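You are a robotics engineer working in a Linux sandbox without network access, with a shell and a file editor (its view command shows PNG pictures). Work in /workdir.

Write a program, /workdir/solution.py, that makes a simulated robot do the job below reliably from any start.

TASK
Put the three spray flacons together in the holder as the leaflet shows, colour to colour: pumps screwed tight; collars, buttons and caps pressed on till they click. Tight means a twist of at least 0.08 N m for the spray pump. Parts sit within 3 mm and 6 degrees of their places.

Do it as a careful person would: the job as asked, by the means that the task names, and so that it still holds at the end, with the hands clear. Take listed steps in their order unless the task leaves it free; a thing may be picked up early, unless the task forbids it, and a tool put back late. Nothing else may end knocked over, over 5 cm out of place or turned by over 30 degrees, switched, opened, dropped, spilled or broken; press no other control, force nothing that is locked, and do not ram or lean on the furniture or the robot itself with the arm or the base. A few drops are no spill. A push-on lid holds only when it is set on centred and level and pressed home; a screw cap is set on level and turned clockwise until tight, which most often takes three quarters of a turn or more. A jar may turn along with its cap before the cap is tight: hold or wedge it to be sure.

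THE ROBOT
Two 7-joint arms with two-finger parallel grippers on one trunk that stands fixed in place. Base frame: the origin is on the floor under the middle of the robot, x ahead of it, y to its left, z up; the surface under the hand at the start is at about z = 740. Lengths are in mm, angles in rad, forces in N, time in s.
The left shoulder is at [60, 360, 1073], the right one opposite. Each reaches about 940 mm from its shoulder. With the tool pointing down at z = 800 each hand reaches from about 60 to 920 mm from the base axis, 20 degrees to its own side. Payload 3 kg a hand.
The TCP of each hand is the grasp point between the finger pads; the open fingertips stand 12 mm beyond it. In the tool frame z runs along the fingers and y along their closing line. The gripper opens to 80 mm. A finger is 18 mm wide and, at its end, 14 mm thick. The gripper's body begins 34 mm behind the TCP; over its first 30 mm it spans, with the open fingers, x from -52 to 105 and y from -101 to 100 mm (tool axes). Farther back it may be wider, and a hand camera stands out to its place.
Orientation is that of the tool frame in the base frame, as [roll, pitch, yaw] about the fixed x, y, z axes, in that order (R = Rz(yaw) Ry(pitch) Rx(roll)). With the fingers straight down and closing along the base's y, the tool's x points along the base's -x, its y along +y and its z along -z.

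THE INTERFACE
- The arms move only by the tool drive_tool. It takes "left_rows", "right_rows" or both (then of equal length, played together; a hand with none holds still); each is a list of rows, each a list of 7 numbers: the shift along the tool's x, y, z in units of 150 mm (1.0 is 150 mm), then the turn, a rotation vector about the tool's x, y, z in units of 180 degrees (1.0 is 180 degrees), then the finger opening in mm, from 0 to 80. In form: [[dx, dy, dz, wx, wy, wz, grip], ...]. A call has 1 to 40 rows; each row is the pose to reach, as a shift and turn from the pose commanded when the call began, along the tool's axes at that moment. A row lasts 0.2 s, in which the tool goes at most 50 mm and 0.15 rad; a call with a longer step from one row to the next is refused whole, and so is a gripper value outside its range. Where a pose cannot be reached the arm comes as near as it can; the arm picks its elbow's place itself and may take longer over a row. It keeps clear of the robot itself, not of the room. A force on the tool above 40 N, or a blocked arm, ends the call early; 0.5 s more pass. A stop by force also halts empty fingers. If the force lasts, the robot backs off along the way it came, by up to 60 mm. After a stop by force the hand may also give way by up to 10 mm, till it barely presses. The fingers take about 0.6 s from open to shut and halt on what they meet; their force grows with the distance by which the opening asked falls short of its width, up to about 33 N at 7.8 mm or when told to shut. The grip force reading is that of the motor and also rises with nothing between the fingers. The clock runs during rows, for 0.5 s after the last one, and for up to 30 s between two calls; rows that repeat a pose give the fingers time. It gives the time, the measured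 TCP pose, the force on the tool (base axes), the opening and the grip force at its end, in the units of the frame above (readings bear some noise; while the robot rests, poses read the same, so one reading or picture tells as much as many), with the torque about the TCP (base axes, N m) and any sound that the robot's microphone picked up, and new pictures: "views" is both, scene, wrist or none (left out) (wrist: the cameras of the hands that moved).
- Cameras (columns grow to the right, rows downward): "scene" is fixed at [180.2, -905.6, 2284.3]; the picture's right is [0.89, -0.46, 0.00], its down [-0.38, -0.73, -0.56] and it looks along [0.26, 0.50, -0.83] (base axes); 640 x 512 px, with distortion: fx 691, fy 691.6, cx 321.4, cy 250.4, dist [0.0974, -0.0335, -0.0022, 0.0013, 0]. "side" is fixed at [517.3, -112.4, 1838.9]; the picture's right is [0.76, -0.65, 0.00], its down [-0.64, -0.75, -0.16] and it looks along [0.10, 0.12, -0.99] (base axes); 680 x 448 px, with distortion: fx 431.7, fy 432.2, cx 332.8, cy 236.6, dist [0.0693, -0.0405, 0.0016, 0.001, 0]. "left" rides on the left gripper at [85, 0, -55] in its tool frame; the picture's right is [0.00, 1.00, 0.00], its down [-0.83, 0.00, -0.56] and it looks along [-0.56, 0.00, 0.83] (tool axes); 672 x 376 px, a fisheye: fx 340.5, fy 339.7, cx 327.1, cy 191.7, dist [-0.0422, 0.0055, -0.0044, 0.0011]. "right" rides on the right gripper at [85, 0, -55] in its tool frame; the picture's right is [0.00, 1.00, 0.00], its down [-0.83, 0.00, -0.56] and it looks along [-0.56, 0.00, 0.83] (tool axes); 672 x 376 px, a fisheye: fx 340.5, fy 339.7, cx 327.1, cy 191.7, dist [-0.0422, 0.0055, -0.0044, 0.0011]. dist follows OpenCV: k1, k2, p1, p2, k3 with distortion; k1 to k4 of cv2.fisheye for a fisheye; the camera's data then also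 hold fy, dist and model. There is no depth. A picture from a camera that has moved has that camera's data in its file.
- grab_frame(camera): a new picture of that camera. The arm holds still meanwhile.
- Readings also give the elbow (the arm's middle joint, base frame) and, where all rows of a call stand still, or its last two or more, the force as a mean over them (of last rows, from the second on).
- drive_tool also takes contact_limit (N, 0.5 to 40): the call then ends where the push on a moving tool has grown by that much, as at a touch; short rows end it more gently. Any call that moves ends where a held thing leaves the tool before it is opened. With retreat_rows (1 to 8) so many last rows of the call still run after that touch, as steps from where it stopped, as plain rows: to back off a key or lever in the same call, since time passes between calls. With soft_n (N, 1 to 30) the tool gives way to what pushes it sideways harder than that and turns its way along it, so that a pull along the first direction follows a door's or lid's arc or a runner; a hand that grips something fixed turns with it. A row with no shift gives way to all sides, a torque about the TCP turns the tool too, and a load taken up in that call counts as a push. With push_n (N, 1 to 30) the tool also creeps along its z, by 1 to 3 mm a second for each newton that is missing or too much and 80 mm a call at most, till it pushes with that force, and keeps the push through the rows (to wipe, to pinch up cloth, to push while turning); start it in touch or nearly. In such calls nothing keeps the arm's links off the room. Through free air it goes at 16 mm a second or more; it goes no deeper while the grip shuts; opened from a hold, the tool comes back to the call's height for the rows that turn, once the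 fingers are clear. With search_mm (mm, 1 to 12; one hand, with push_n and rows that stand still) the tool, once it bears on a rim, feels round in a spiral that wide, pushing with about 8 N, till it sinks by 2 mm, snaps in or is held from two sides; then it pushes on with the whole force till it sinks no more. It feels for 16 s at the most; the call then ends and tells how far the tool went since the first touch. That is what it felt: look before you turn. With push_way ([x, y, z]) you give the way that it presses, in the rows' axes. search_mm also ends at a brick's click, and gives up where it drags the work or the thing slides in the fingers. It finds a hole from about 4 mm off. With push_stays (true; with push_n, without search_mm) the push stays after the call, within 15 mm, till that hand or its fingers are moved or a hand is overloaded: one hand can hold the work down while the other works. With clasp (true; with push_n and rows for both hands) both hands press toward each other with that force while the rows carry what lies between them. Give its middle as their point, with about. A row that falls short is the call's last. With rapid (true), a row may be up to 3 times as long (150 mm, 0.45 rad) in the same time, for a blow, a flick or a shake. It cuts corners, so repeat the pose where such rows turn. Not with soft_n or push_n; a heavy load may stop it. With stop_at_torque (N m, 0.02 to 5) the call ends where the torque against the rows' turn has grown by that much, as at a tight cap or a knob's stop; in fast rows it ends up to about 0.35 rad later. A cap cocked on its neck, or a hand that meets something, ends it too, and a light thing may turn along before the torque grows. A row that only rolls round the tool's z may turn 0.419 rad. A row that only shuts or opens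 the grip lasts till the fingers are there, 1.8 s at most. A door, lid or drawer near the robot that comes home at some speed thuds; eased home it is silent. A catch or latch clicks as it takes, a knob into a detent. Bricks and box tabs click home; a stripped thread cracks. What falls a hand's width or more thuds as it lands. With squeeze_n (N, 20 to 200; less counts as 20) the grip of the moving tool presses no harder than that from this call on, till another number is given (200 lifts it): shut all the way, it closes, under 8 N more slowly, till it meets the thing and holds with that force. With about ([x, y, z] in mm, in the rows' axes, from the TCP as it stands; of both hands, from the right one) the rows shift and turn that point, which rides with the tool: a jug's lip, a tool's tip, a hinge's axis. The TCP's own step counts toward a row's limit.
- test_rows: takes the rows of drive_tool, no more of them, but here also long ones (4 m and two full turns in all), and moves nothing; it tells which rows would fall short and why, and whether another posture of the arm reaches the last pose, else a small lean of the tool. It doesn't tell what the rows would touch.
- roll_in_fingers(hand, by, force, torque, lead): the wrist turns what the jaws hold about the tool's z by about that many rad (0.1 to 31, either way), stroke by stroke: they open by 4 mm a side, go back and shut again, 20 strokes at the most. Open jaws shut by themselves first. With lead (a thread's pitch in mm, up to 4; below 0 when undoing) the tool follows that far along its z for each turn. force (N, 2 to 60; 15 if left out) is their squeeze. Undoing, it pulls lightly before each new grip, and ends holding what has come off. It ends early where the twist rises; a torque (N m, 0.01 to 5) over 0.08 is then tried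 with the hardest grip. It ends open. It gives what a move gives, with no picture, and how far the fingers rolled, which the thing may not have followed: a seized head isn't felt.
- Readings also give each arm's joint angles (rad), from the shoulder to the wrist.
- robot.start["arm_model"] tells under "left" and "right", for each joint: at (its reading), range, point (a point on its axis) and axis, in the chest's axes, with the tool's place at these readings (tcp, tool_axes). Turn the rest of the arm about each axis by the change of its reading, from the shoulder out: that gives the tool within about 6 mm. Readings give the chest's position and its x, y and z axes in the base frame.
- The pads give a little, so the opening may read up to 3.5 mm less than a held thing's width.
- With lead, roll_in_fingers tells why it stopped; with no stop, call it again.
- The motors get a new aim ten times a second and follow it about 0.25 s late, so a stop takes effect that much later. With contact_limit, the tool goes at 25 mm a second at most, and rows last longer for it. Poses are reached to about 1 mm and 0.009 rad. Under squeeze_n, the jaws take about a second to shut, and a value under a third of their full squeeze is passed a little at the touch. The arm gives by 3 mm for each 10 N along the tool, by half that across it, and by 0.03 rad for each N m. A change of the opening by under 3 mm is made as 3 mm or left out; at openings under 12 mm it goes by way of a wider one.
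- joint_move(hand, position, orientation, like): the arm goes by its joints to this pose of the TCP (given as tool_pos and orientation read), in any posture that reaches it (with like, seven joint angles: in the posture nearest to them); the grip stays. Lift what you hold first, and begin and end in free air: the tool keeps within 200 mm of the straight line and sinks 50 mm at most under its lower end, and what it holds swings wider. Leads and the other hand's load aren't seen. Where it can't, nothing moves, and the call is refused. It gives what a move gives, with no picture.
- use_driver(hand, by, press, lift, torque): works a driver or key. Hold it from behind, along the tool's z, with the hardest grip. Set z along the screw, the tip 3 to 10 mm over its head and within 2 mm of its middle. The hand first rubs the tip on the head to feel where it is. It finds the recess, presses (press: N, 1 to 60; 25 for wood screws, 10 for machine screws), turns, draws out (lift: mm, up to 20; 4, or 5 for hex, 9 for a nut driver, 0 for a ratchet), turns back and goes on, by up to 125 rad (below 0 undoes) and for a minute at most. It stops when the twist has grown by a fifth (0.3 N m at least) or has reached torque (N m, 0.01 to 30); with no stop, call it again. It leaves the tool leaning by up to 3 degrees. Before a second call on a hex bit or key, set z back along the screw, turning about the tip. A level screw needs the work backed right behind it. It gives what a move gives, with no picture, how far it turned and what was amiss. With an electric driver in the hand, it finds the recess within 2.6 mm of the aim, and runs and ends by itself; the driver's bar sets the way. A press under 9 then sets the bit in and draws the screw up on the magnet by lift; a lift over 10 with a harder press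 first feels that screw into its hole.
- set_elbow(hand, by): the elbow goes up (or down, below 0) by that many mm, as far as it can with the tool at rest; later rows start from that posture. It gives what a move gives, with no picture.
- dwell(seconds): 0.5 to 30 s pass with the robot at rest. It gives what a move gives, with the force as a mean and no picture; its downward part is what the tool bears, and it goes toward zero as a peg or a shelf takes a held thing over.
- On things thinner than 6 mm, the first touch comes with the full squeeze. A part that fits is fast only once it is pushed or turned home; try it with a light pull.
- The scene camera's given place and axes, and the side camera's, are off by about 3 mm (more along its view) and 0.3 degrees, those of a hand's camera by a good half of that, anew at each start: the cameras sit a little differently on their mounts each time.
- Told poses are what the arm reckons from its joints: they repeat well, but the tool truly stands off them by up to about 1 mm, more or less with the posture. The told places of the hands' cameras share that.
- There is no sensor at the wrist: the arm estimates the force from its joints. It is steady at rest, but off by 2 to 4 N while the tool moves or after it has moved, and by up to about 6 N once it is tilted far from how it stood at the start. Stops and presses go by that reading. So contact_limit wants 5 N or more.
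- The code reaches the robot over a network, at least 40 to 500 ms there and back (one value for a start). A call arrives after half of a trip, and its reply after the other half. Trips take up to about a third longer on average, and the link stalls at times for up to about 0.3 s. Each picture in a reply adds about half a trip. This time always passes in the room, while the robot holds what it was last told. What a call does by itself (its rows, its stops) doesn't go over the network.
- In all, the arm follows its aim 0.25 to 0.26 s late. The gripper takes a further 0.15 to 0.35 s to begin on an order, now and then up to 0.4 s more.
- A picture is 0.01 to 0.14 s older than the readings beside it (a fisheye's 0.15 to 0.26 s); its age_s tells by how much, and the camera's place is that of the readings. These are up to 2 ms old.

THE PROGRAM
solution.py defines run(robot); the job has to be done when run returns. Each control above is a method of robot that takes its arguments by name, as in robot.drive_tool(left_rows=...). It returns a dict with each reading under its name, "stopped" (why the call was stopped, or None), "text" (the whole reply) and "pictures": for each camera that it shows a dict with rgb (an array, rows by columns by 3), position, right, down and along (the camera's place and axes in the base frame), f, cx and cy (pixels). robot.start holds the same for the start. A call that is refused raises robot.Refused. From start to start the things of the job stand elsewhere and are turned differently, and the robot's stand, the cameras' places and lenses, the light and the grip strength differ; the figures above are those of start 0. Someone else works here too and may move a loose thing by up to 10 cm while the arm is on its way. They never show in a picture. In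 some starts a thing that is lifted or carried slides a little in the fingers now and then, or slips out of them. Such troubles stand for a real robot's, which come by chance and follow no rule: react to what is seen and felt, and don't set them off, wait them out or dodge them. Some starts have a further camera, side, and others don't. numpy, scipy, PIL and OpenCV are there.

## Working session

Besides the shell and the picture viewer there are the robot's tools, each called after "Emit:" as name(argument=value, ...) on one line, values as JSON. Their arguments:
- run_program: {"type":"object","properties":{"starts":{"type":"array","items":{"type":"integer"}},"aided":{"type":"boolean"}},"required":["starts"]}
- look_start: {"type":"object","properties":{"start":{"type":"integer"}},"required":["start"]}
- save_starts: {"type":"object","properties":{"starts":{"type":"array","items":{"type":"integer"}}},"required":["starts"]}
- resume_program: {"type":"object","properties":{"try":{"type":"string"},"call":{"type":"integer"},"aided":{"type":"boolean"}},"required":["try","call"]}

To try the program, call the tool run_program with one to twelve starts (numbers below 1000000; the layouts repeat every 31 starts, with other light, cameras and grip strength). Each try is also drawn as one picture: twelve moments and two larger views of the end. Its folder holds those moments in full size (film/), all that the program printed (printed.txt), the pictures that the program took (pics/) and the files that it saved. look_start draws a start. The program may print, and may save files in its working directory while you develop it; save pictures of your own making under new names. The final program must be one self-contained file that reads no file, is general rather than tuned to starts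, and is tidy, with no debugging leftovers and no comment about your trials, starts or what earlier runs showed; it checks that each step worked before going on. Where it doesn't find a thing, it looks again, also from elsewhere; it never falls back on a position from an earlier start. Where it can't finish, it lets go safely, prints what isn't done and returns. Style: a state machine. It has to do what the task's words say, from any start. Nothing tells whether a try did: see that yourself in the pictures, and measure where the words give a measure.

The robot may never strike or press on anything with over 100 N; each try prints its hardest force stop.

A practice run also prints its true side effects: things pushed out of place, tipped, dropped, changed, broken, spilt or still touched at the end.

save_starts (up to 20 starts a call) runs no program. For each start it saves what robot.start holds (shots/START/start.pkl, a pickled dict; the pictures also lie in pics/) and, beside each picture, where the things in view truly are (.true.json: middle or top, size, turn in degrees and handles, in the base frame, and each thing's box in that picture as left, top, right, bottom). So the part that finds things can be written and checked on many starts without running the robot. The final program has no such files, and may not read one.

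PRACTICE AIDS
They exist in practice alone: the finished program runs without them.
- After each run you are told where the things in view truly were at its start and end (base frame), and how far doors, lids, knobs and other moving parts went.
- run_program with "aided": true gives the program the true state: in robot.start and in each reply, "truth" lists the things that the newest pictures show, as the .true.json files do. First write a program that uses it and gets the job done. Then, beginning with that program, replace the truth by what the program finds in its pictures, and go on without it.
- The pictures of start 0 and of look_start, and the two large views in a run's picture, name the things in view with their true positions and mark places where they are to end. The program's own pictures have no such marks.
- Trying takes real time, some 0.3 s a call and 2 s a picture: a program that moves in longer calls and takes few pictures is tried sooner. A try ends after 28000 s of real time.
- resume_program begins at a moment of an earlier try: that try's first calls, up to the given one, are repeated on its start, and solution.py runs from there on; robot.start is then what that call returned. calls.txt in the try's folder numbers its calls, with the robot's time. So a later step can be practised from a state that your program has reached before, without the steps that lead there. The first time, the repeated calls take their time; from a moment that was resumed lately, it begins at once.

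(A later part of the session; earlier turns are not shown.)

```bash
cd /workdir && wc -l src/*.py && cat src/70_job.py
```

```text
   22 src/00_head.py
   61 src/10_geometry.py
  165 src/20_arm.py
  155 src/30_things.py
  270 src/40_vision.py
  111 src/50_survey.py
  155 src/55_world.py
  363 src/60_planning.py
  433 src/70_job.py
 1735 total
# ---------------------------------------------------------------- the job

SURVEYS = (     # places of the left hand, mirrored for the right, and the tilt in degrees
    ((520, 430, 1030, -5), (720, 430, 1030, -15), (720, 130, 1030, -15), (520, 130, 1030, -5)),
    ((540, 280, 980, 0), (620, 30, 980, -5), (770, 260, 990, -10), (680, 520, 990, -10)))
PUMP_SQUEEZE, FULL_SQUEEZE = 28.0, 200.0
SURE = 0.08                         # the evidence from which a part's open end counts as known
SPARE_TURNS = 1.0                   # how much further a pump is turned than its height calls for
AIM_SHIFTS = (0.0, -2.0, 2.0)       # along the line of sight, for one try after another at a seat
SLIDE = 40.0                        # how far a part may sink between the fingers and still hang in them
MAX_TROUBLES = 25


class Job:
    """The state machine: each state is a method that does one step, checks it, and returns the next state."""

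    def __init__(self, robot):
        self.robot = robot
        self.arms = [Arm(robot, 'left'), Arm(robot, 'right')]
        self.world = World()
        self.pocket = None          # the pocket, and
        self.thing = None           # the loose part, that the present step is about
        self.move = None
        self.held = None            # the part in the hand, in the tool's frame
        self.tries = Counter()
        self.abandoned = set()

    def run(self):
        state = self.survey
        while state:
            try:
                state = state()
            except (Trouble, self.robot.Refused) as trouble:
                print(f'Trouble: {trouble}.')
                state = self.recover if self.again('anything', MAX_TROUBLES) else self.finish

    def again(self, what, limit):
        """Count a try at something; True while it has not been tried too often."""
        self.tries[what] += 1
        return self.tries[what] <= limit

    # ------------------------------------------------------------ moving and looking

    def use(self, arm):
        """Work with this arm, the other out of its way."""
        for other in self.arms:
            if other is not arm:
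                other.park()
        if abs(arm.joints[2]) > 0.7:
            arm.park()
        self.arm = arm
        return arm

    def carried(self):
        """The held part in the base frame."""
        arm = self.arm
        return replace(self.held, centre=arm.place + arm.axes @ self.held.centre, axes=arm.axes @ self.held.axes)

    def load(self):
        return self.held.corners()[::4] if self.held else np.zeros((0, 3))

    def go(self, goal):
        """Take the hand over everything else to a pose in free air."""
        arm = self.arm
        arrived = arm.follow(Relief(self.world.things()).route(arm, goal, self.load()))
        if not arrived or arm.miss(goal)[0] > 2.5 and not arm.move(goal):
            raise Trouble(f'the {arm.name} hand was stopped ({arm.stopped})')
        if np.any(np.array(arm.miss(goal)) > (3.0, 0.05)):
            raise Trouble(f'the {arm.name} hand did not get where it was sent')

    def hover(self, pose):
        """Go to just above a working pose."""
        self.go(Relief(self.world.things()).raised(self.arm, pose, self.load()))

    def look(self, pose):
        """Two shots of the place of a working pose, from above and behind it, one from either side."""
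        arm, relief, shots = self.arm, Relief(self.world.things()), []
        _, across, along = tool_axes(pose).T
        for side in (-1, 1):
            spots = np.tile(shifted(pose, 32 * side * across - 35 * along + 30 * UP), (4, 1))
            spots[:, 4] *= 1, 0.85, 0.7, 0.5
            spots = arm.drawn_in(np.array([relief.raised(arm, spot, self.load(), 12.0) for spot in arm.drawn_in(spots)]))
            self.go(spots[np.isfinite(arm.strain(spots, leeway=0.05)).argmax()])
            shots.append(arm.shot([self.carried()] if self.held else []))
        return shots

    def measure(self, pose):
        """Look at the present part from near a working pose, and note where it is now."""
        views = [self.arm.eye.view(shot) for shot in self.look(pose)]
        self.note(self.world.find_again(self.thing, views))
        return views

    def note(self, found):
        known, self.thing = self.thing, found
        self.world.swap(known, found)
        if not found:
            raise Trouble(f'the {known} is not where it was')

    def release(self, thing):
        """Let go of the held part, which then lies as that thing does, and lift the hand clear of it."""
        self.arm.grip(self.arm.width + JAW_PLAY + 1)
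        self.thing, self.held = thing, None
        self.world.swap(None, thing)
        self.lift()

    def lift(self):
        self.arm.rise(Relief(self.world.things()).raised(self.arm, self.arm.pose, self.load(), 10.0)[2])

    def gripping(self):
        """Whether the fingers are shut on anything."""
        return bool(self.held) and self.arm.width > 1.0

    def holding(self):
        """Whether they hold the part where they took it."""
        return self.gripping() and self.arm.width > min(self.move.width, *self.held.solids[0].size) - 4.5

    def check_hold(self):
        if not self.holding():
            raise Trouble(f'the {self.held} is not between the fingers')

    def offset(self, thing, seat):
        """How far a part stands aside from its seat and above it, and by what angle it leans."""
        shift = thing.centre - seat.centre
        return np.linalg.norm(shift[:2]), shift[2], np.arccos(np.clip(thing.axis[2], -1, 1))

    def perched(self, thing, seat):
        """Whether the part sits squarely on its seat, home or not."""
        aside, above, lean = self.offset(thing, seat)
        return aside < 3.5 and above < KINDS[thing.name].perch + 3.5 and lean < 0.2

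    # ------------------------------------------------------------ states

    def survey(self):
        """Look over the whole table, and again from elsewhere if something is not found."""
        views = []
        for poses in SURVEYS:
            for arm in sorted(self.arms, key=lambda arm: arm.parked):
                self.use(arm).grip(OPEN)
                arm.park()
                shots = []
                for x, y, z, tilt in poses:
                    if not arm.move(np.array([x, arm.side * y, z, 0, tilt * DEG])):
                        raise Trouble(f'the {arm.name} hand was stopped ({arm.stopped})')
                    shots.append(arm.shot())
                arm.eye = arm.eye or Eye(shots)
                views += map(arm.eye.view, shots)
            try:
                self.world.update(views)
                if not self.world.missing():
                    break
            except Trouble as trouble:
                print(f'Trouble: {trouble}.')
                if poses is SURVEYS[-1]:
                    return self.survey if self.again('survey', 2) else self.finish
        return self.choose

    def choose(self):
        """Pick the next step in the leaflet's order and a part for it; or a part that is in the way of those."""
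        world = self.world
        seats = {pocket: world.next_part(pocket) for pocket in world.due(self.abandoned)}
        if not seats:
            return self.finish
        pairs = [(pocket, thing) for pocket, seat in seats.items() for thing in world.loose if str(thing) == str(seat)]
        pairs.sort(key=lambda pair: (not self.perched(pair[1], seats[pair[0]]), -seats[pair[0]].centre[0],
                                     pair[1].axis[2] < 0.9, pair[1].centre[0]))
        for self.pocket, self.thing in pairs:
            if state := self.first_step(seats[self.pocket]):
                break
        else:
            state = self.make_room(pairs, seats)
        if self.again((seats[self.pocket].name, self.pocket), 14):
            return state
        self.abandoned.add(self.pocket)
        return self.choose

    def first_step(self, seat):
        """The state with which the present part sets out for its seat; None if no hand can take it there."""
        if self.perched(self.thing, seat):
            return self.tighten if seat.name == 'pump' else self.check
        if KINDS[seat.name].mouth and abs(self.thing.axis[2]) < 0.7 and self.thing.certainty < SURE:
            return self.inspect
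        self.move = plan_move(self.arms, self.world, self.thing, seat)
        return self.move and self.approach

    def make_room(self, pairs, seats):
        for self.pocket, wanted in pairs:
            for self.thing in blockers(self.arms, self.world, wanted):
                self.move = plan_move(self.arms, self.world, self.thing, None)
                if self.move:
                    return self.approach
        for self.pocket, self.thing in pairs:
            if plan_nudge(self.arms, self.world, self.thing):
                return self.nudge
        for _, thing in pairs:      # to be sought afresh
            self.world.swap(thing)
        seat, *_ = seats.values()
        if not self.again(('search', seat.name), 2):
            self.abandoned.update(seats)
        raise Trouble(f'no {seat.name} that is due is to be seen where a hand can take it')

    def inspect(self):
        """Look into the ends of a lying part until it is clear which one is open."""
        for end in (-self.thing.axis, self.thing.axis, -self.thing.axis):
            arm, pose = plan_inspection(self.arms, self.world, self.thing, np.sign(end @ self.thing.axis))
            self.use(arm).grip(OPEN)
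            self.go(pose)
            self.note(self.world.find_again(self.thing, [arm.eye.view(arm.shot())]))
            if self.thing.certainty > SURE or abs(self.thing.axis[2]) > 0.7:
                break
        self.thing.certainty = max(self.thing.certainty, SURE)
        return self.choose

    def nudge(self):
        """Shove a part that no grip can take into the open, with shut fingers."""
        arm, start, _ = plan_nudge(self.arms, self.world, self.thing)
        self.use(arm).grip(OPEN)
        self.measure(start)
        if stroke := plan_nudge([arm], self.world, self.thing):
            _, start, end = stroke
            arm.grip(0)
            self.hover(start)
            if arm.feel(start):
                arm.feel(end, step=3)
            self.lift()
        return self.survey

    def approach(self):
        """Measure the part from close by, and plan the carry again with that."""
        before = self.move
        self.use(before.arm).grip(OPEN)
        self.measure(before.pick)
        self.move = plan_move(self.arms, self.world, self.thing, before.seat, before)
        if not self.move or self.thing.axis @ before.thing.axis < 0.7:
            return self.choose
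        alike = self.move.arm is before.arm and np.abs(wrap(self.move.pick[3:] - before.pick[3:])).max() < 40 * DEG
        return self.pick if alike else self.approach if self.again(('approach', self.pocket), 12) else self.choose

    def pick(self):
        move, arm, thing = self.move, self.arm, self.move.thing
        arm.grip(move.width + JAW_PLAY)
        self.hover(move.pick)
        arm.feel(move.pick)
        if arm.miss(move.pick)[0] > 3.0:
            raise Trouble(f'the fingers met something on their way to the {thing}')
        arm.grip(0, squeeze_n=PUMP_SQUEEZE if thing.name == 'pump' else FULL_SQUEEZE)
        self.world.swap(self.thing)
        self.held = replace(thing, centre=(thing.centre - arm.place) @ arm.axes * [1, 0, 1], axes=arm.axes.T @ thing.axes)
        self.check_hold()
        if arm.width > move.width + 2:
            raise Trouble(f'the fingers did not close on the {thing} as they should')
        arm.follow([shifted(arm.pose, 8 * UP)], step=8)
        self.lift()
        self.check_hold()
        return self.aim if move.goal is move.seat else self.set_down

    def placing(self, goal):
        """The pose that brings the held part to a goal, close to the planned one."""
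        held, arm = self.held, self.arm
        grip = Grips(held.axes.T[None], (-held.centre @ held.axes)[None], np.array([arm.width + 1]), np.zeros(1))
        poses, costs = (values[0] for values in stances(arm, Relief(self.world.things()), goal, grip, slack=1.0))
        costs = costs + (wrap(poses[:, 3] - self.move.place[3]) / (25 * DEG)) ** 2
        if not np.isfinite(costs.min()):
            raise Trouble(f'the {held} cannot be put in place as it is held')
        return poses[costs.argmin()]

    def set_down(self):
        """Put the part on a free spot, from where it can be taken in a better way."""
        self.hover(self.move.place)
        self.arm.feel(shifted(self.move.place, -(DROP + 1) * UP), step=3)
        self.check_hold()
        self.release(replace(self.move.goal, certainty=self.held.certainty))
        return self.choose

    def aim(self):
        """Measure both the held part and its seat, with the hand close to where it will work."""
        world, arm = self.world, self.arm
        shots = self.look(self.move.place)
        self.check_hold()
        views = [arm.eye.view(shot) for shot in shots]
        holder = world.fit_holder(world.holder, views, 3.0)
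        if holder.score < BARELY:
            raise Trouble('the holder is not where it was')
        world.holder, base = holder, None
        if world.mounted[self.pocket]:
            base = fitted(world.stack(self.pocket), views, [1, 1, 0.5, 0, 0, 0.02], [holder], (4, 2, 2))
            if base.score < BARELY:
                raise Trouble(f'the {self.pocket} flacon does not look as it should')
        self.held = measured_in_hand(self.held, [arm.eye.close_view(shot) for shot in shots])
        self.move.place = self.placing(world.next_part(self.pocket, base))
        return self.mount

    def mount(self):
        """Lower the part on to its seat, and press it home if it clicks on."""
        arm, kind, misses = self.arm, KINDS[self.held.name], self.tries[self.held.name, self.pocket, 'miss']
        place = shifted(self.move.place, AIM_SHIFTS[misses % 3] * heading(self.move.place[3]))
        clicks, caught = arm.clicks, place[2] + kind.perch + 2.5
        self.hover(place)
        if arm.feel(shifted(place, (kind.entry + 3) * UP)):
            arm.feel(shifted(place, kind.perch * UP), step=2.5)
            arm.bear(place[2] - 3.5)
            self.check_hold()
            if arm.place[2] < place[2] - 3.5:
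                raise Trouble(f'the {self.held} finds nothing to sit on')
            if arm.clicks == clicks and arm.place[2] > caught:
                arm.push(max(kind.push, 8), search_mm=3)
            if arm.clicks == clicks and arm.place[2] < caught and kind.push:
                arm.push(kind.push, soft_n=3)
        self.check_hold()
        if arm.clicks == clicks and arm.place[2] > caught:
            self.lift()
            self.tries[self.held.name, self.pocket, 'miss'] += 1
            if misses % 3 < 2:
                return self.aim
            raise Trouble(f'the {self.held} does not go on to its seat')
        self.release(squared(self.carried()))
        return self.mounted() if arm.clicks > clicks else self.tighten if self.thing.name == 'pump' else self.check

    def height_on_seat(self, pose):
        """How far above its seat the present part stands, or None if it does not sit on it squarely."""
        world = self.world
        views = [self.arm.eye.view(shot) for shot in self.look(pose)]
        holder = world.fit_holder(world.holder, views, 3.0)
        if holder.score < BARELY:
            raise Trouble('the holder is not where it was')
        world.holder = holder
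        seat = world.next_part(self.pocket)
        self.note(world.find_again(self.thing, views, seat))
        return self.offset(self.thing, seat)[1] if self.perched(self.thing, seat) else None

    def mounted(self):
        self.world.mounted[self.pocket].append(self.thing.name)
        self.world.swap(self.thing)
        print(f'The {self.thing} is home in the {self.pocket} pocket.')
        return self.choose

    def check(self):
        """See whether the part is home. One that has yet to click is pressed again even if it looks so."""
        name = self.thing.name
        arm, pose = plan_push(self.arms, self.world, self.thing, self.arm)
        self.use(arm).grip(OPEN)
        height = self.height_on_seat(pose)
        if height is None:
            return self.choose
        if KINDS[name].push:
            if self.again((name, self.pocket, 'press'), 3) or height > 1.2:
                return self.push_home
            print(f'The {self.thing} goes no deeper under a firm push, but it was not heard to click.')
        return self.mounted()

    def push_home(self):
        """Press a part on with the fingertips until it clicks."""
        arm, pose = plan_push(self.arms, self.world, self.thing, self.arm)
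        clicks = arm.clicks
        self.use(arm).grip(push_opening(self.thing))
        self.hover(pose)
        arm.feel(shifted(pose, -2 * UP), step=2.5)
        arm.push(min(KINDS[self.thing.name].push + 6, 30), soft_n=3)
        self.lift()
        return self.mounted() if arm.clicks > clicks else self.choose

    def tighten(self):
        """Screw the pump down, stroke by stroke, until it stands on its seat and the fingers slip round it."""
        world, seat = self.world, self.world.next_part(self.pocket)
        arm, start, angle = plan_stroke(self.arms, Relief(world.things(self.thing)), seat)
        middle = start - np.eye(5)[3] * angle / 2
        self.use(arm).grip(OPEN)
        before = self.height_on_seat(middle)
        if before is None:
            return self.choose
        start[:3] = self.thing.centre + (start[2] - seat.centre[2] - before + 0.5) * UP
        width = self.thing.solids[0].size[0]
        arm.grip(width + JAW_PLAY)
        self.hover(start)
        if not arm.feel(start):
            raise Trouble('the fingers met something beside the pump')
        arm.grip(0, squeeze_n=PUMP_SQUEEZE)
        turns = max(before, 0) / PITCH + SPARE_TURNS
        for left in reversed(range(int(np.ceil(turns * 2 * np.pi / angle)))):
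            turned = abs(arm.width - width) < 3.5 and arm.spin(-angle, width + JAW_PLAY)
            if not turned or left and not arm.spin(angle, 0):
                arm.grip(width + JAW_PLAY)
                raise Trouble('the pump could not be turned')
        self.lift()
        arm.grip(OPEN)
        after = self.height_on_seat(middle)
        tight = after is not None and after < 1.2 and before - after < turns * PITCH - 1.2
        return self.mounted() if tight else self.choose

    def lower(self, pose):
        """Take what is in the fingers down to a pose until it touches. True if it got about that far."""
        try:
            if np.linalg.norm(pose[:2] - self.arm.place[:2]) > 10:
                self.lift()
                self.hover(pose)
        except Trouble as trouble:
            print(f'Trouble: {trouble}.')
            return False
        self.arm.feel(pose)
        return self.arm.miss(pose)[0] < SLIDE

    def put_back(self):
        """Set down what is still in the fingers, where it was taken from or else on a free spot, and raise the hand."""
        arm = self.arm
        if self.gripping():
            if not self.holding():
                self.held = replace(self.held, centre=self.held.centre - SLIDE * UP @ arm.axes)
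            pick, taken = self.move.pick, self.move.thing
            spares = [shifted(pick, np.r_[spot.centre[:2] - taken.centre[:2], -12]) for spot in benches(self.world, taken)[:1]]
            if not any(self.lower(pose) or not self.gripping() for pose in (pick, *spares)):
                arm.feel(np.r_[arm.place[:2], TABLE, arm.pose[3:]])
        if self.gripping():
            self.release(replace(squared(self.carried()), certainty=0.0))
        self.held = None
        arm.rise(950)

    def recover(self):
        self.put_back()
        return self.survey

    def finish(self):
        """Clear the hands away and tell what is left undone."""
        for step in (self.put_back, self.arm.park, *(arm.park for arm in self.arms)):
            try:
                step()
            except (Trouble, self.robot.Refused) as trouble:
                print(f'Trouble: {trouble}.')
        undone = [f'{name} ({pocket} pocket)' for name in KINDS for pocket in COLOURS if name not in self.world.mounted[pocket]]
        print('Not done: ' + ', '.join(undone) + '.' if undone else 'All three flacons are put together.')


def run(robot):
    Job(robot).run()
```

```bash
cd /workdir && cat src/00_head.py src/10_geometry.py src/20_arm.py src/30_things.py
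```

```text
"""Put three spray flacons together in their holder, in the leaflet's order.

Lengths are in mm and angles in rad. A tool pose is (x, y, z, yaw, tilt): the
jaws always close along a level line, yaw is the way the hand camera looks, and
a positive tilt lowers the camera's side of the hand.
"""
from collections import Counter
from dataclasses import dataclass, replace
from functools import cache
from itertools import combinations, product

import cv2
import numpy as np
from scipy.spatial.transform import Rotation

DEG = np.pi / 180
UP = np.array([0.0, 0.0, 1.0])
TABLE = 740.0


class Trouble(Exception):
    """A step did not go as planned; the job looks again and goes on from there."""
# ---------------------------------------------------------------- geometry

def unit(v):
    return v / (np.linalg.norm(v, axis=-1, keepdims=True) + 1e-12)


def dot(a, b):
    return np.sum(a * b, axis=-1)


def wrap(angle, period=2 * np.pi):
    return (angle + period / 2) % period - period / 2


def heading(yaw):
    return np.stack([np.cos(yaw), np.sin(yaw), np.zeros_like(yaw, dtype=float)], -1)


def bearing(v):
    return np.arctan2(v[..., 1], v[..., 0])


def turn(rotvec):
    return Rotation.from_rotvec(rotvec).as_matrix()


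def tool_axes(pose):
    """The tool's x, y and z as columns, for one pose or an array of them."""
    ahead, tilt = heading(pose[..., 3]), pose[..., 4:5]
    return np.stack([-ahead * np.cos(tilt) - UP * np.sin(tilt),
                     np.cross(UP, ahead),
                     ahead * np.sin(tilt) - UP * np.cos(tilt)], -1)


def tool_pose(place, axes):
    """The pose that comes nearest to a tool frame, for one frame or an array of them."""
    yaw = bearing(axes[..., 1]) - np.pi / 2
    tilt = np.arctan2(dot(axes[..., 2], heading(yaw)), -axes[..., 2, 2])
    return np.concatenate([place, np.stack([yaw, tilt], -1)], -1)


def shifted(pose, shift):
    return pose + shift @ np.eye(3, 5)


def between(a, b, step=10.0, angle=4 * DEG):
    """Poses from a to b, both included."""
    n = max(np.linalg.norm(b[:3] - a[:3]) / step, np.abs(b[3:] - a[3:]).max() / angle, 1)
    return np.linspace(a, b, int(np.ceil(n)) + 1)


def densely(waypoints):
    return np.vstack([waypoints[:1]] + [between(a, b)[1:] for a, b in zip(waypoints, waypoints[1:])])


def grid(xs, ys, zs):
    return np.stack(np.meshgrid(xs, ys, zs, indexing='ij'), -1).reshape(-1, 3).astype(float)


def ring(radius, z, count=32):
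    return radius * heading(np.arange(count) * 2 * np.pi / count) + z * UP
# ---------------------------------------------------------------- arms

UPPER_ARM, FOREARM, FOREARM_BEND = 326.6, 392.8, 12.1 * DEG
WRIST_OFFSET, TOOL_LENGTH = 88.0, 207.0
MAX_STRETCH, EASY_STRETCH = 718.0, 706.0    # shoulder to wrist
ROLL_MIDDLE, ROLL_PLAY = 45 * DEG, 156 * DEG
GIVE_UP, GIVE_OUT = 0.75, 0.11      # mm by which an outstretched arm yields to each newton from below
CAMERA = np.array([85.0, 0.0, -55.0])
OPEN = 80.0
TOUCH = 7.0                         # the force at which a feeling move ends
PARK, PARK_JOINTS = np.array([400.0, 490.0, 1060.0]), [-0.36, -0.45, 0.0, 2.55, 0.0, 1.05, -0.36]


class Arm:
    """One arm: what it can reach, and its moves."""

    def __init__(self, robot, name):
        self.robot, self.name = robot, name
        self.side = 1 if name == 'left' else -1
        self.shoulder = np.add(robot.start['chest position'], robot.start['arm_model'][name]['point'][1])
        self.opening, self.parked, self.eye = OPEN, False, None
        self.clicks = 0             # catches heard to take, less those heard to let go
        self.read(robot.start)

    def read(self, reply):
        name = self.name
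        self.place = np.array(reply[name + '_tool_pos'], float)
        self.axes = Rotation.from_euler('xyz', reply[name + '_orientation']).as_matrix()
        self.force = np.array(reply[name + '_wrist_force'], float)
        self.width = reply[name + '_grip_width']
        self.joints = np.array(reply[name + '_joint angles'], float)
        self.clicks += str(reply.get('heard')).count('snap') - str(reply.get('heard')).count('pop')
        self.stopped = reply['stopped']
        self.lag = np.zeros(3)      # how far the commanded place is taken to lie from the measured one

    @property
    def pose(self):
        return tool_pose(self.place, self.axes)

    def posture(self, poses):
        """The wrist's place, its bend and sway, and the hand's roll, with the elbow up."""
        axes = tool_axes(poses)
        along = axes[..., 2]
        flange = poses[..., :3] - TOOL_LENGTH * along - self.shoulder
        lead = heading(bearing(flange))
        for _ in range(4):
            wrist = flange - WRIST_OFFSET * lead
            span, out = np.linalg.norm(wrist, axis=-1), heading(bearing(wrist))
            inner = np.arccos(np.minimum((FOREARM ** 2 + span ** 2 - UPPER_ARM ** 2) / (2 * FOREARM * span), 1))
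            pitch = (np.arcsin(wrist[..., 2] / span) - inner - FOREARM_BEND)[..., None]
            forearm = out * np.cos(pitch) + UP * np.sin(pitch)
            lead = unit(forearm - dot(forearm, along)[..., None] * along)
        sway = np.arctan2(dot(along, np.cross(UP, out)), dot(along, out * np.sin(pitch) - UP * np.cos(pitch)))
        roll = np.arctan2(-dot(lead, axes[..., 1]), -dot(lead, axes[..., 0]))
        middle = -self.side * ROLL_MIDDLE
        return wrist + self.shoulder, np.arccos(dot(forearm, along)), sway, wrap(roll - middle) + middle

    def strain(self, poses, leeway=0.0):
        """How awkward the poses are: near 0 if easy, infinite if out of reach. In passing, the wrist has some leeway."""
        wrist, bend, sway, roll = self.posture(poses)
        span = np.linalg.norm(wrist - self.shoulder, axis=-1)
        roll = np.abs(roll + self.side * ROLL_MIDDLE)
        strain = (np.maximum(span - 675, 0) / 25) ** 2 + (np.maximum(0.6 - bend, 0) / 0.3) ** 2 \
            + (sway / (70 * DEG)) ** 2 + (np.maximum(roll - 70 * DEG, 0) / (90 * DEG)) ** 2
        fine = (span < MAX_STRETCH) & (bend > 0.22 - leeway) & (np.abs(sway) < 75 * DEG + leeway) & (roll < ROLL_PLAY + leeway)
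        return np.where(fine, strain, np.inf)

    def drawn_in(self, poses, span=EASY_STRETCH):
        """The poses, moved toward the shoulder as far as is needed to reach them."""
        for _ in range(3):
            wrist = self.posture(poses)[0] - self.shoulder
            excess = np.maximum(np.linalg.norm(wrist, axis=-1, keepdims=True) - span, 0)
            poses = shifted(poses, -excess * heading(bearing(wrist)))
        return poses

    def unwound(self, goal):
        """The goal with the yaw that the last joint can turn to from where it is."""
        now = self.pose
        swing = wrap(bearing(goal[:3] - self.shoulder) - bearing(now[:3] - self.shoulder))
        expected = now[3] + swing + self.posture(goal)[3] - self.side * self.joints[6]
        return np.r_[goal[:3], expected + wrap(goal[3] - expected), goal[4]]

    def drive(self, rows, **options):
        self.parked = False
        self.read(self.robot.drive_tool(**{self.name + '_rows': rows}, **options))

    def rows(self, poses):
        shifts = (poses[:, :3] - self.place - self.lag) @ self.axes / 150
        turns = Rotation.from_matrix(self.axes.T @ tool_axes(poses)).as_rotvec() / np.pi
        return np.c_[shifts, turns, np.full(len(poses), self.opening)].tolist()

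    def follow(self, waypoints, step=42.0, **options):
        """Go through the waypoints, gently at both ends. True if nothing stopped the hand."""
        path = densely(np.vstack([self.pose, waypoints]))
        moves = np.diff(path, axis=0)
        effort = np.r_[0, np.cumsum(np.maximum(np.linalg.norm(moves[:, :3], axis=1) / step,
                                               np.linalg.norm(moves[:, 3:], axis=1) / 0.13) + 1e-9)]
        easing = [0.3, 0.7] if effort[-1] > 0.4 else []
        strides = np.array(easing + [1.0] * max(int(np.ceil(effort[-1])) - 1, 1) + easing[::-1])
        marks = np.cumsum(strides) / strides.sum() * effort[-1]
        poses = np.stack([np.interp(marks, effort, column) for column in path.T], -1)
        for stretch in np.array_split(poses, int(np.ceil(len(poses) / 22))):
            self.drive(self.rows(np.vstack([stretch, stretch[-1]])), **options)
            if self.stopped:
                return False
            if self.miss(stretch[-1])[0] < 3:
                self.lag = (stretch[-1, :3] - self.place) / 2
        return True

    def miss(self, goal):
        return np.linalg.norm(goal[:3] - self.place), np.abs(wrap(goal[3:] - self.pose[3:])).max()

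    def move(self, goal, step=42.0, **options):
        """A straight move. True if nothing stopped the hand."""
        yaw = self.pose[3]
        return self.follow([np.r_[goal[:3], yaw + wrap(goal[3] - yaw), goal[4]]], step, **options)

    def feel(self, goal, step=5.0):
        """A slow move that ends at a touch. True if it met nothing."""
        return self.move(goal, step, contact_limit=TOUCH)

    def grip(self, opening, **options):
        if abs(opening - self.width) > 1 or opening != self.opening:
            self.opening, lag = float(opening), self.lag
            self.drive([[0.0] * 6 + [self.opening]], **options)
            self.lag = lag

    def spin(self, angle, opening, **options):
        """Turn about the vertical through the TCP, then open or shut the fingers. True if nothing stopped the hand."""
        tilt = self.pose[4] if abs(self.pose[4]) > 2 * DEG else 0.0
        rotvec = -angle / np.pi * np.array([np.sin(tilt), 0, np.cos(tilt)])
        steps = int(np.ceil(abs(angle) / (0.14 if tilt else 0.39)))
        rows = [[0.0] * 3 + (rotvec * min(k / steps, 1)).tolist() + [self.opening] for k in range(1, steps + 2)]
        self.opening = float(opening)
        self.drive(rows + [rows[-1][:6] + [self.opening]], **options)
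        return not self.stopped

    def push(self, force, rows=10, **options):
        """Bear straight down with that force. That leaves the commanded place well below the measured one."""
        self.drive([[0.0] * 6 + [self.opening]] * rows, push_n=force, push_way=(-UP @ self.axes).tolist(), **options)
        self.lag = -max(self.force[2], 0) * (GIVE_UP * UP + GIVE_OUT * heading(bearing(self.place - self.shoulder)))

    def bear(self, floor):
        """Sink under a light push until the hand bears on something, or is below that height."""
        height = np.inf
        while floor < self.place[2] < height - 2.5:
            height = self.place[2]
            self.push(TOUCH, rows=3)

    def rise(self, height):
        """Straight up, drawing in where the arm is too short for that."""
        if self.place[2] < height - 3:
            self.follow(self.drawn_in(between(self.pose, shifted(self.pose, (height - self.place[2]) * UP))[1:], MAX_STRETCH))

    def park(self):
        """Fold away high on the arm's own side, in a known posture."""
        if not self.parked:
            self.rise(PARK[2] - 60)
            self.read(self.robot.joint_move(hand=self.name, position=(PARK * [1, self.side, 1]).tolist(),
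                                            orientation=[np.pi, 0.0, np.pi], like=PARK_JOINTS))
            self.parked = not self.stopped

    def shot(self, load=()):
        picture = self.robot.grab_frame(camera=self.name)['pictures'][self.name]
        return Shot(picture, self.place, self.axes, self.width, load)
# ---------------------------------------------------------------- things

@dataclass(eq=False)
class Solid:
    """A box or an upright cylinder in a thing's own frame."""
    size: tuple
    middle: tuple = (0, 0, 0)
    round: bool = False
    paint: str = ''                 # what its outline is told by: a colour, 'own' or '' for none
    bevel: float = 0.0
    clear: bool = False

    def __post_init__(self):
        self.half, self.middle = np.array(self.size) / 2, np.array(self.middle, float)
        if self.round:
            radius, height = self.half[0], self.half[2]
            cuts = [(self.bevel, 0), (0, self.bevel)] if self.bevel else [(0, 0)]
            corners = [ring(radius - a, end * (height - b)) for a, b in cuts for end in (-1, 1)]
        else:
            bulges = self.bevel * unit(grid(*[(0, 1)] * 3)[1:]) if self.bevel else [0]
            corners = [grid(*[(-h, h) for h in self.half - self.bevel + bulge]) for bulge in bulges]
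        self.corners = np.vstack(corners) + self.middle


def box(x, y, low, high, at=(0, 0), **options):
    return Solid((x, y, high - low), (*at, (low + high) / 2), **options)


def cylinder(width, low, high, **options):
    return box(width, width, low, high, round=True, **options)


@dataclass(eq=False)
class Thing:
    name: str
    colour: str
    solids: list
    centre: np.ndarray
    axes: np.ndarray
    score: float = 0.0              # how well the last pictures bore its outline out, from 0 to 1
    certainty: float = 0.0          # the evidence that its open end is where its axes say

    def __str__(self):
        return f'{self.colour} {self.name}'

    @property
    def axis(self):
        return self.axes[:, 2]

    def placed(self, points):
        return self.centre + points @ self.axes.T

    def local(self, points):
        return (points - self.centre) @ self.axes

    def corners(self):
        return self.placed(np.vstack([solid.corners for solid in self.solids]))


def solids_of(things):
    return [(thing, solid) for thing in things for solid in thing.solids]


@dataclass
class Kind:
    """A kind of part. Its z is up as it is mounted; its origin is the middle of the first solid, the one gripped."""
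    colour: str                     # '' if it has the colour of its pocket
    solids: list
    seat: float                     # the height of that middle when the part is home
    entry: float                    # how far above that it meets the rim that it has to pass
    perch: float = 0.0              # how far above that it rests until it is pressed or screwed home
    mouth: float = 0.0              # how wide the opening at its lower end is
    push: float = 0.0               # the force with which it is pressed
    creep: float = 0.0              # how far the fingers may slide down it meanwhile


COLOURS = ('red', 'green', 'blue')
KINDS = {       # in the leaflet's order
    'flacon': Kind('', [box(46, 30, -32, 32, paint='own', bevel=3, clear=True), cylinder(14, 32, 43, paint='own', clear=True)],
                   seat=778, entry=20),
    'pump': Kind('white', [cylinder(19.6, -6.5, 6.5, paint='own', bevel=0.6), cylinder(10, 6.5, 9.5, paint='own'),
                           cylinder(4, 9.5, 16.5, paint='own'), cylinder(7, -19, -6.5),
                           cylinder(3, -61.5, -19, paint='own')],
                 seat=818, entry=9.5, perch=5.5),
    'collar': Kind('gold', [cylinder(23.8, -8, 8, paint='own', bevel=0.5)],
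                   seat=818, entry=14, perch=3, mouth=20, push=28, creep=2.5),
    'button': Kind('black', [cylinder(12.6, -6.75, 6.75, paint='own', bevel=0.5)],
                   seat=836, entry=5, perch=2, mouth=5, push=13),
    'cap': Kind('', [cylinder(30.2, -19, 19, paint='own', bevel=0.8)],
                seat=829, entry=16, perch=3, mouth=25, push=24, creep=1.5),
}
PITCH = 3.0

POCKETS = {colour: (x, 5.0) for colour, x in zip(COLOURS, (-75.0, 0.0, 75.0))}
PATCHES = {colour: box(40, 15, 26, 26, at=(x, -23.5), paint=colour) for colour, (x, _) in POCKETS.items()}
HOLDER = [box(230, 72, 0, 26, paint='white'), *PATCHES.values()]
TRAY = [box(280, 260, 0, 6), *(box(280, 4.5, 0, 9.5, at=(0, y)) for y in (-128, 128)),
        *(box(4.5, 260, 0, 9.5, at=(x, 0)) for x in (-138, 138))]
RACK, RACK_HOLES = [box(190, 32, 0, 66)], (-70.0, 0.0, 70.0)
LEAFLET = [box(290 - 2 * x, 430, 0, (x + 10) / np.tan(25 * DEG), at=(145, 0)) for x in range(0, 136, 10)]

OPEN_PADS = [box(14.6, 10.8, -6.4, 10.4, at=(0, side * 44.85), paint='own') for side in (-1, 1)]
FINGER_FLANKS = grid(np.arange(-5, 6), (-56, -55, -54, 54, 55, 56), [-13])
PALM = box(64, 204, -100, -34)
HAND_BODY = [PALM, box(24, 100, -100, -38, at=(-42, 0)), box(74, 44, -85, -46, at=(67, 0)),
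             box(164, 164, -140, -105), box(110, 110, -250, -140)]


def fingers(opening):
    """Their solids in the tool's frame."""
    return [box(width, thickness, low, high, at=(0, side * (opening / 2 + out + thickness / 2)))
            for width, thickness, out, low, high in ((18, 15, -0.5, -7, 12), (20, 18, 7, -16, -5), (22, 16, 12, -34, -14))
            for side in (-1, 1)]


def colour_of(name, pocket):
    return KINDS[name].colour or pocket


def part(name, colour, centre, axes):
    return Thing(name, colour, KINDS[name].solids, np.array(centre, float), axes)


def standing(name, colour, solids, x, y, yaw):
    """Something that has its origin on the table."""
    return Thing(name, colour, solids, np.array([x, y, TABLE]), turn(yaw * UP))


def attitudes(name, step):
    """The ways in which a part may stand (first) and lie, each as its axes at yaws that many degrees apart."""
    side = turn([0, (99 if name == 'pump' else 90) * DEG, 0])
    yaws = turn(np.arange(0, 360, step)[:, None] * DEG * UP)
    if name == 'flacon':
        return [yaws, yaws @ side, yaws @ side @ turn(90 * DEG * UP)]
    return [yaws[:1], yaws @ side]


def resting(name, colour, x, y, axes, support):
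    """A part that rests with its gripped solid on something of that height."""
    return part(name, colour, [x, y, support - (KINDS[name].solids[0].corners @ axes[2]).min()], axes)


def end_for_end(thing):
    return replace(thing, axes=thing.axes * [1, -1, -1])


def squared(thing):
    """The part without the slight lean that a fit leaves; a round one with its y level."""
    if abs(thing.axis[2]) > np.cos(9 * DEG):
        axes = turn(bearing(thing.axes[:, 0]) * UP)
        return replace(thing, axes=axes * [1, np.sign(thing.axis[2]), np.sign(thing.axis[2])])
    if thing.solids[0].round:
        level = unit(np.cross(UP, thing.axis))
        return replace(thing, axes=np.c_[np.cross(level, thing.axis), level, thing.axis])
    return thing
```

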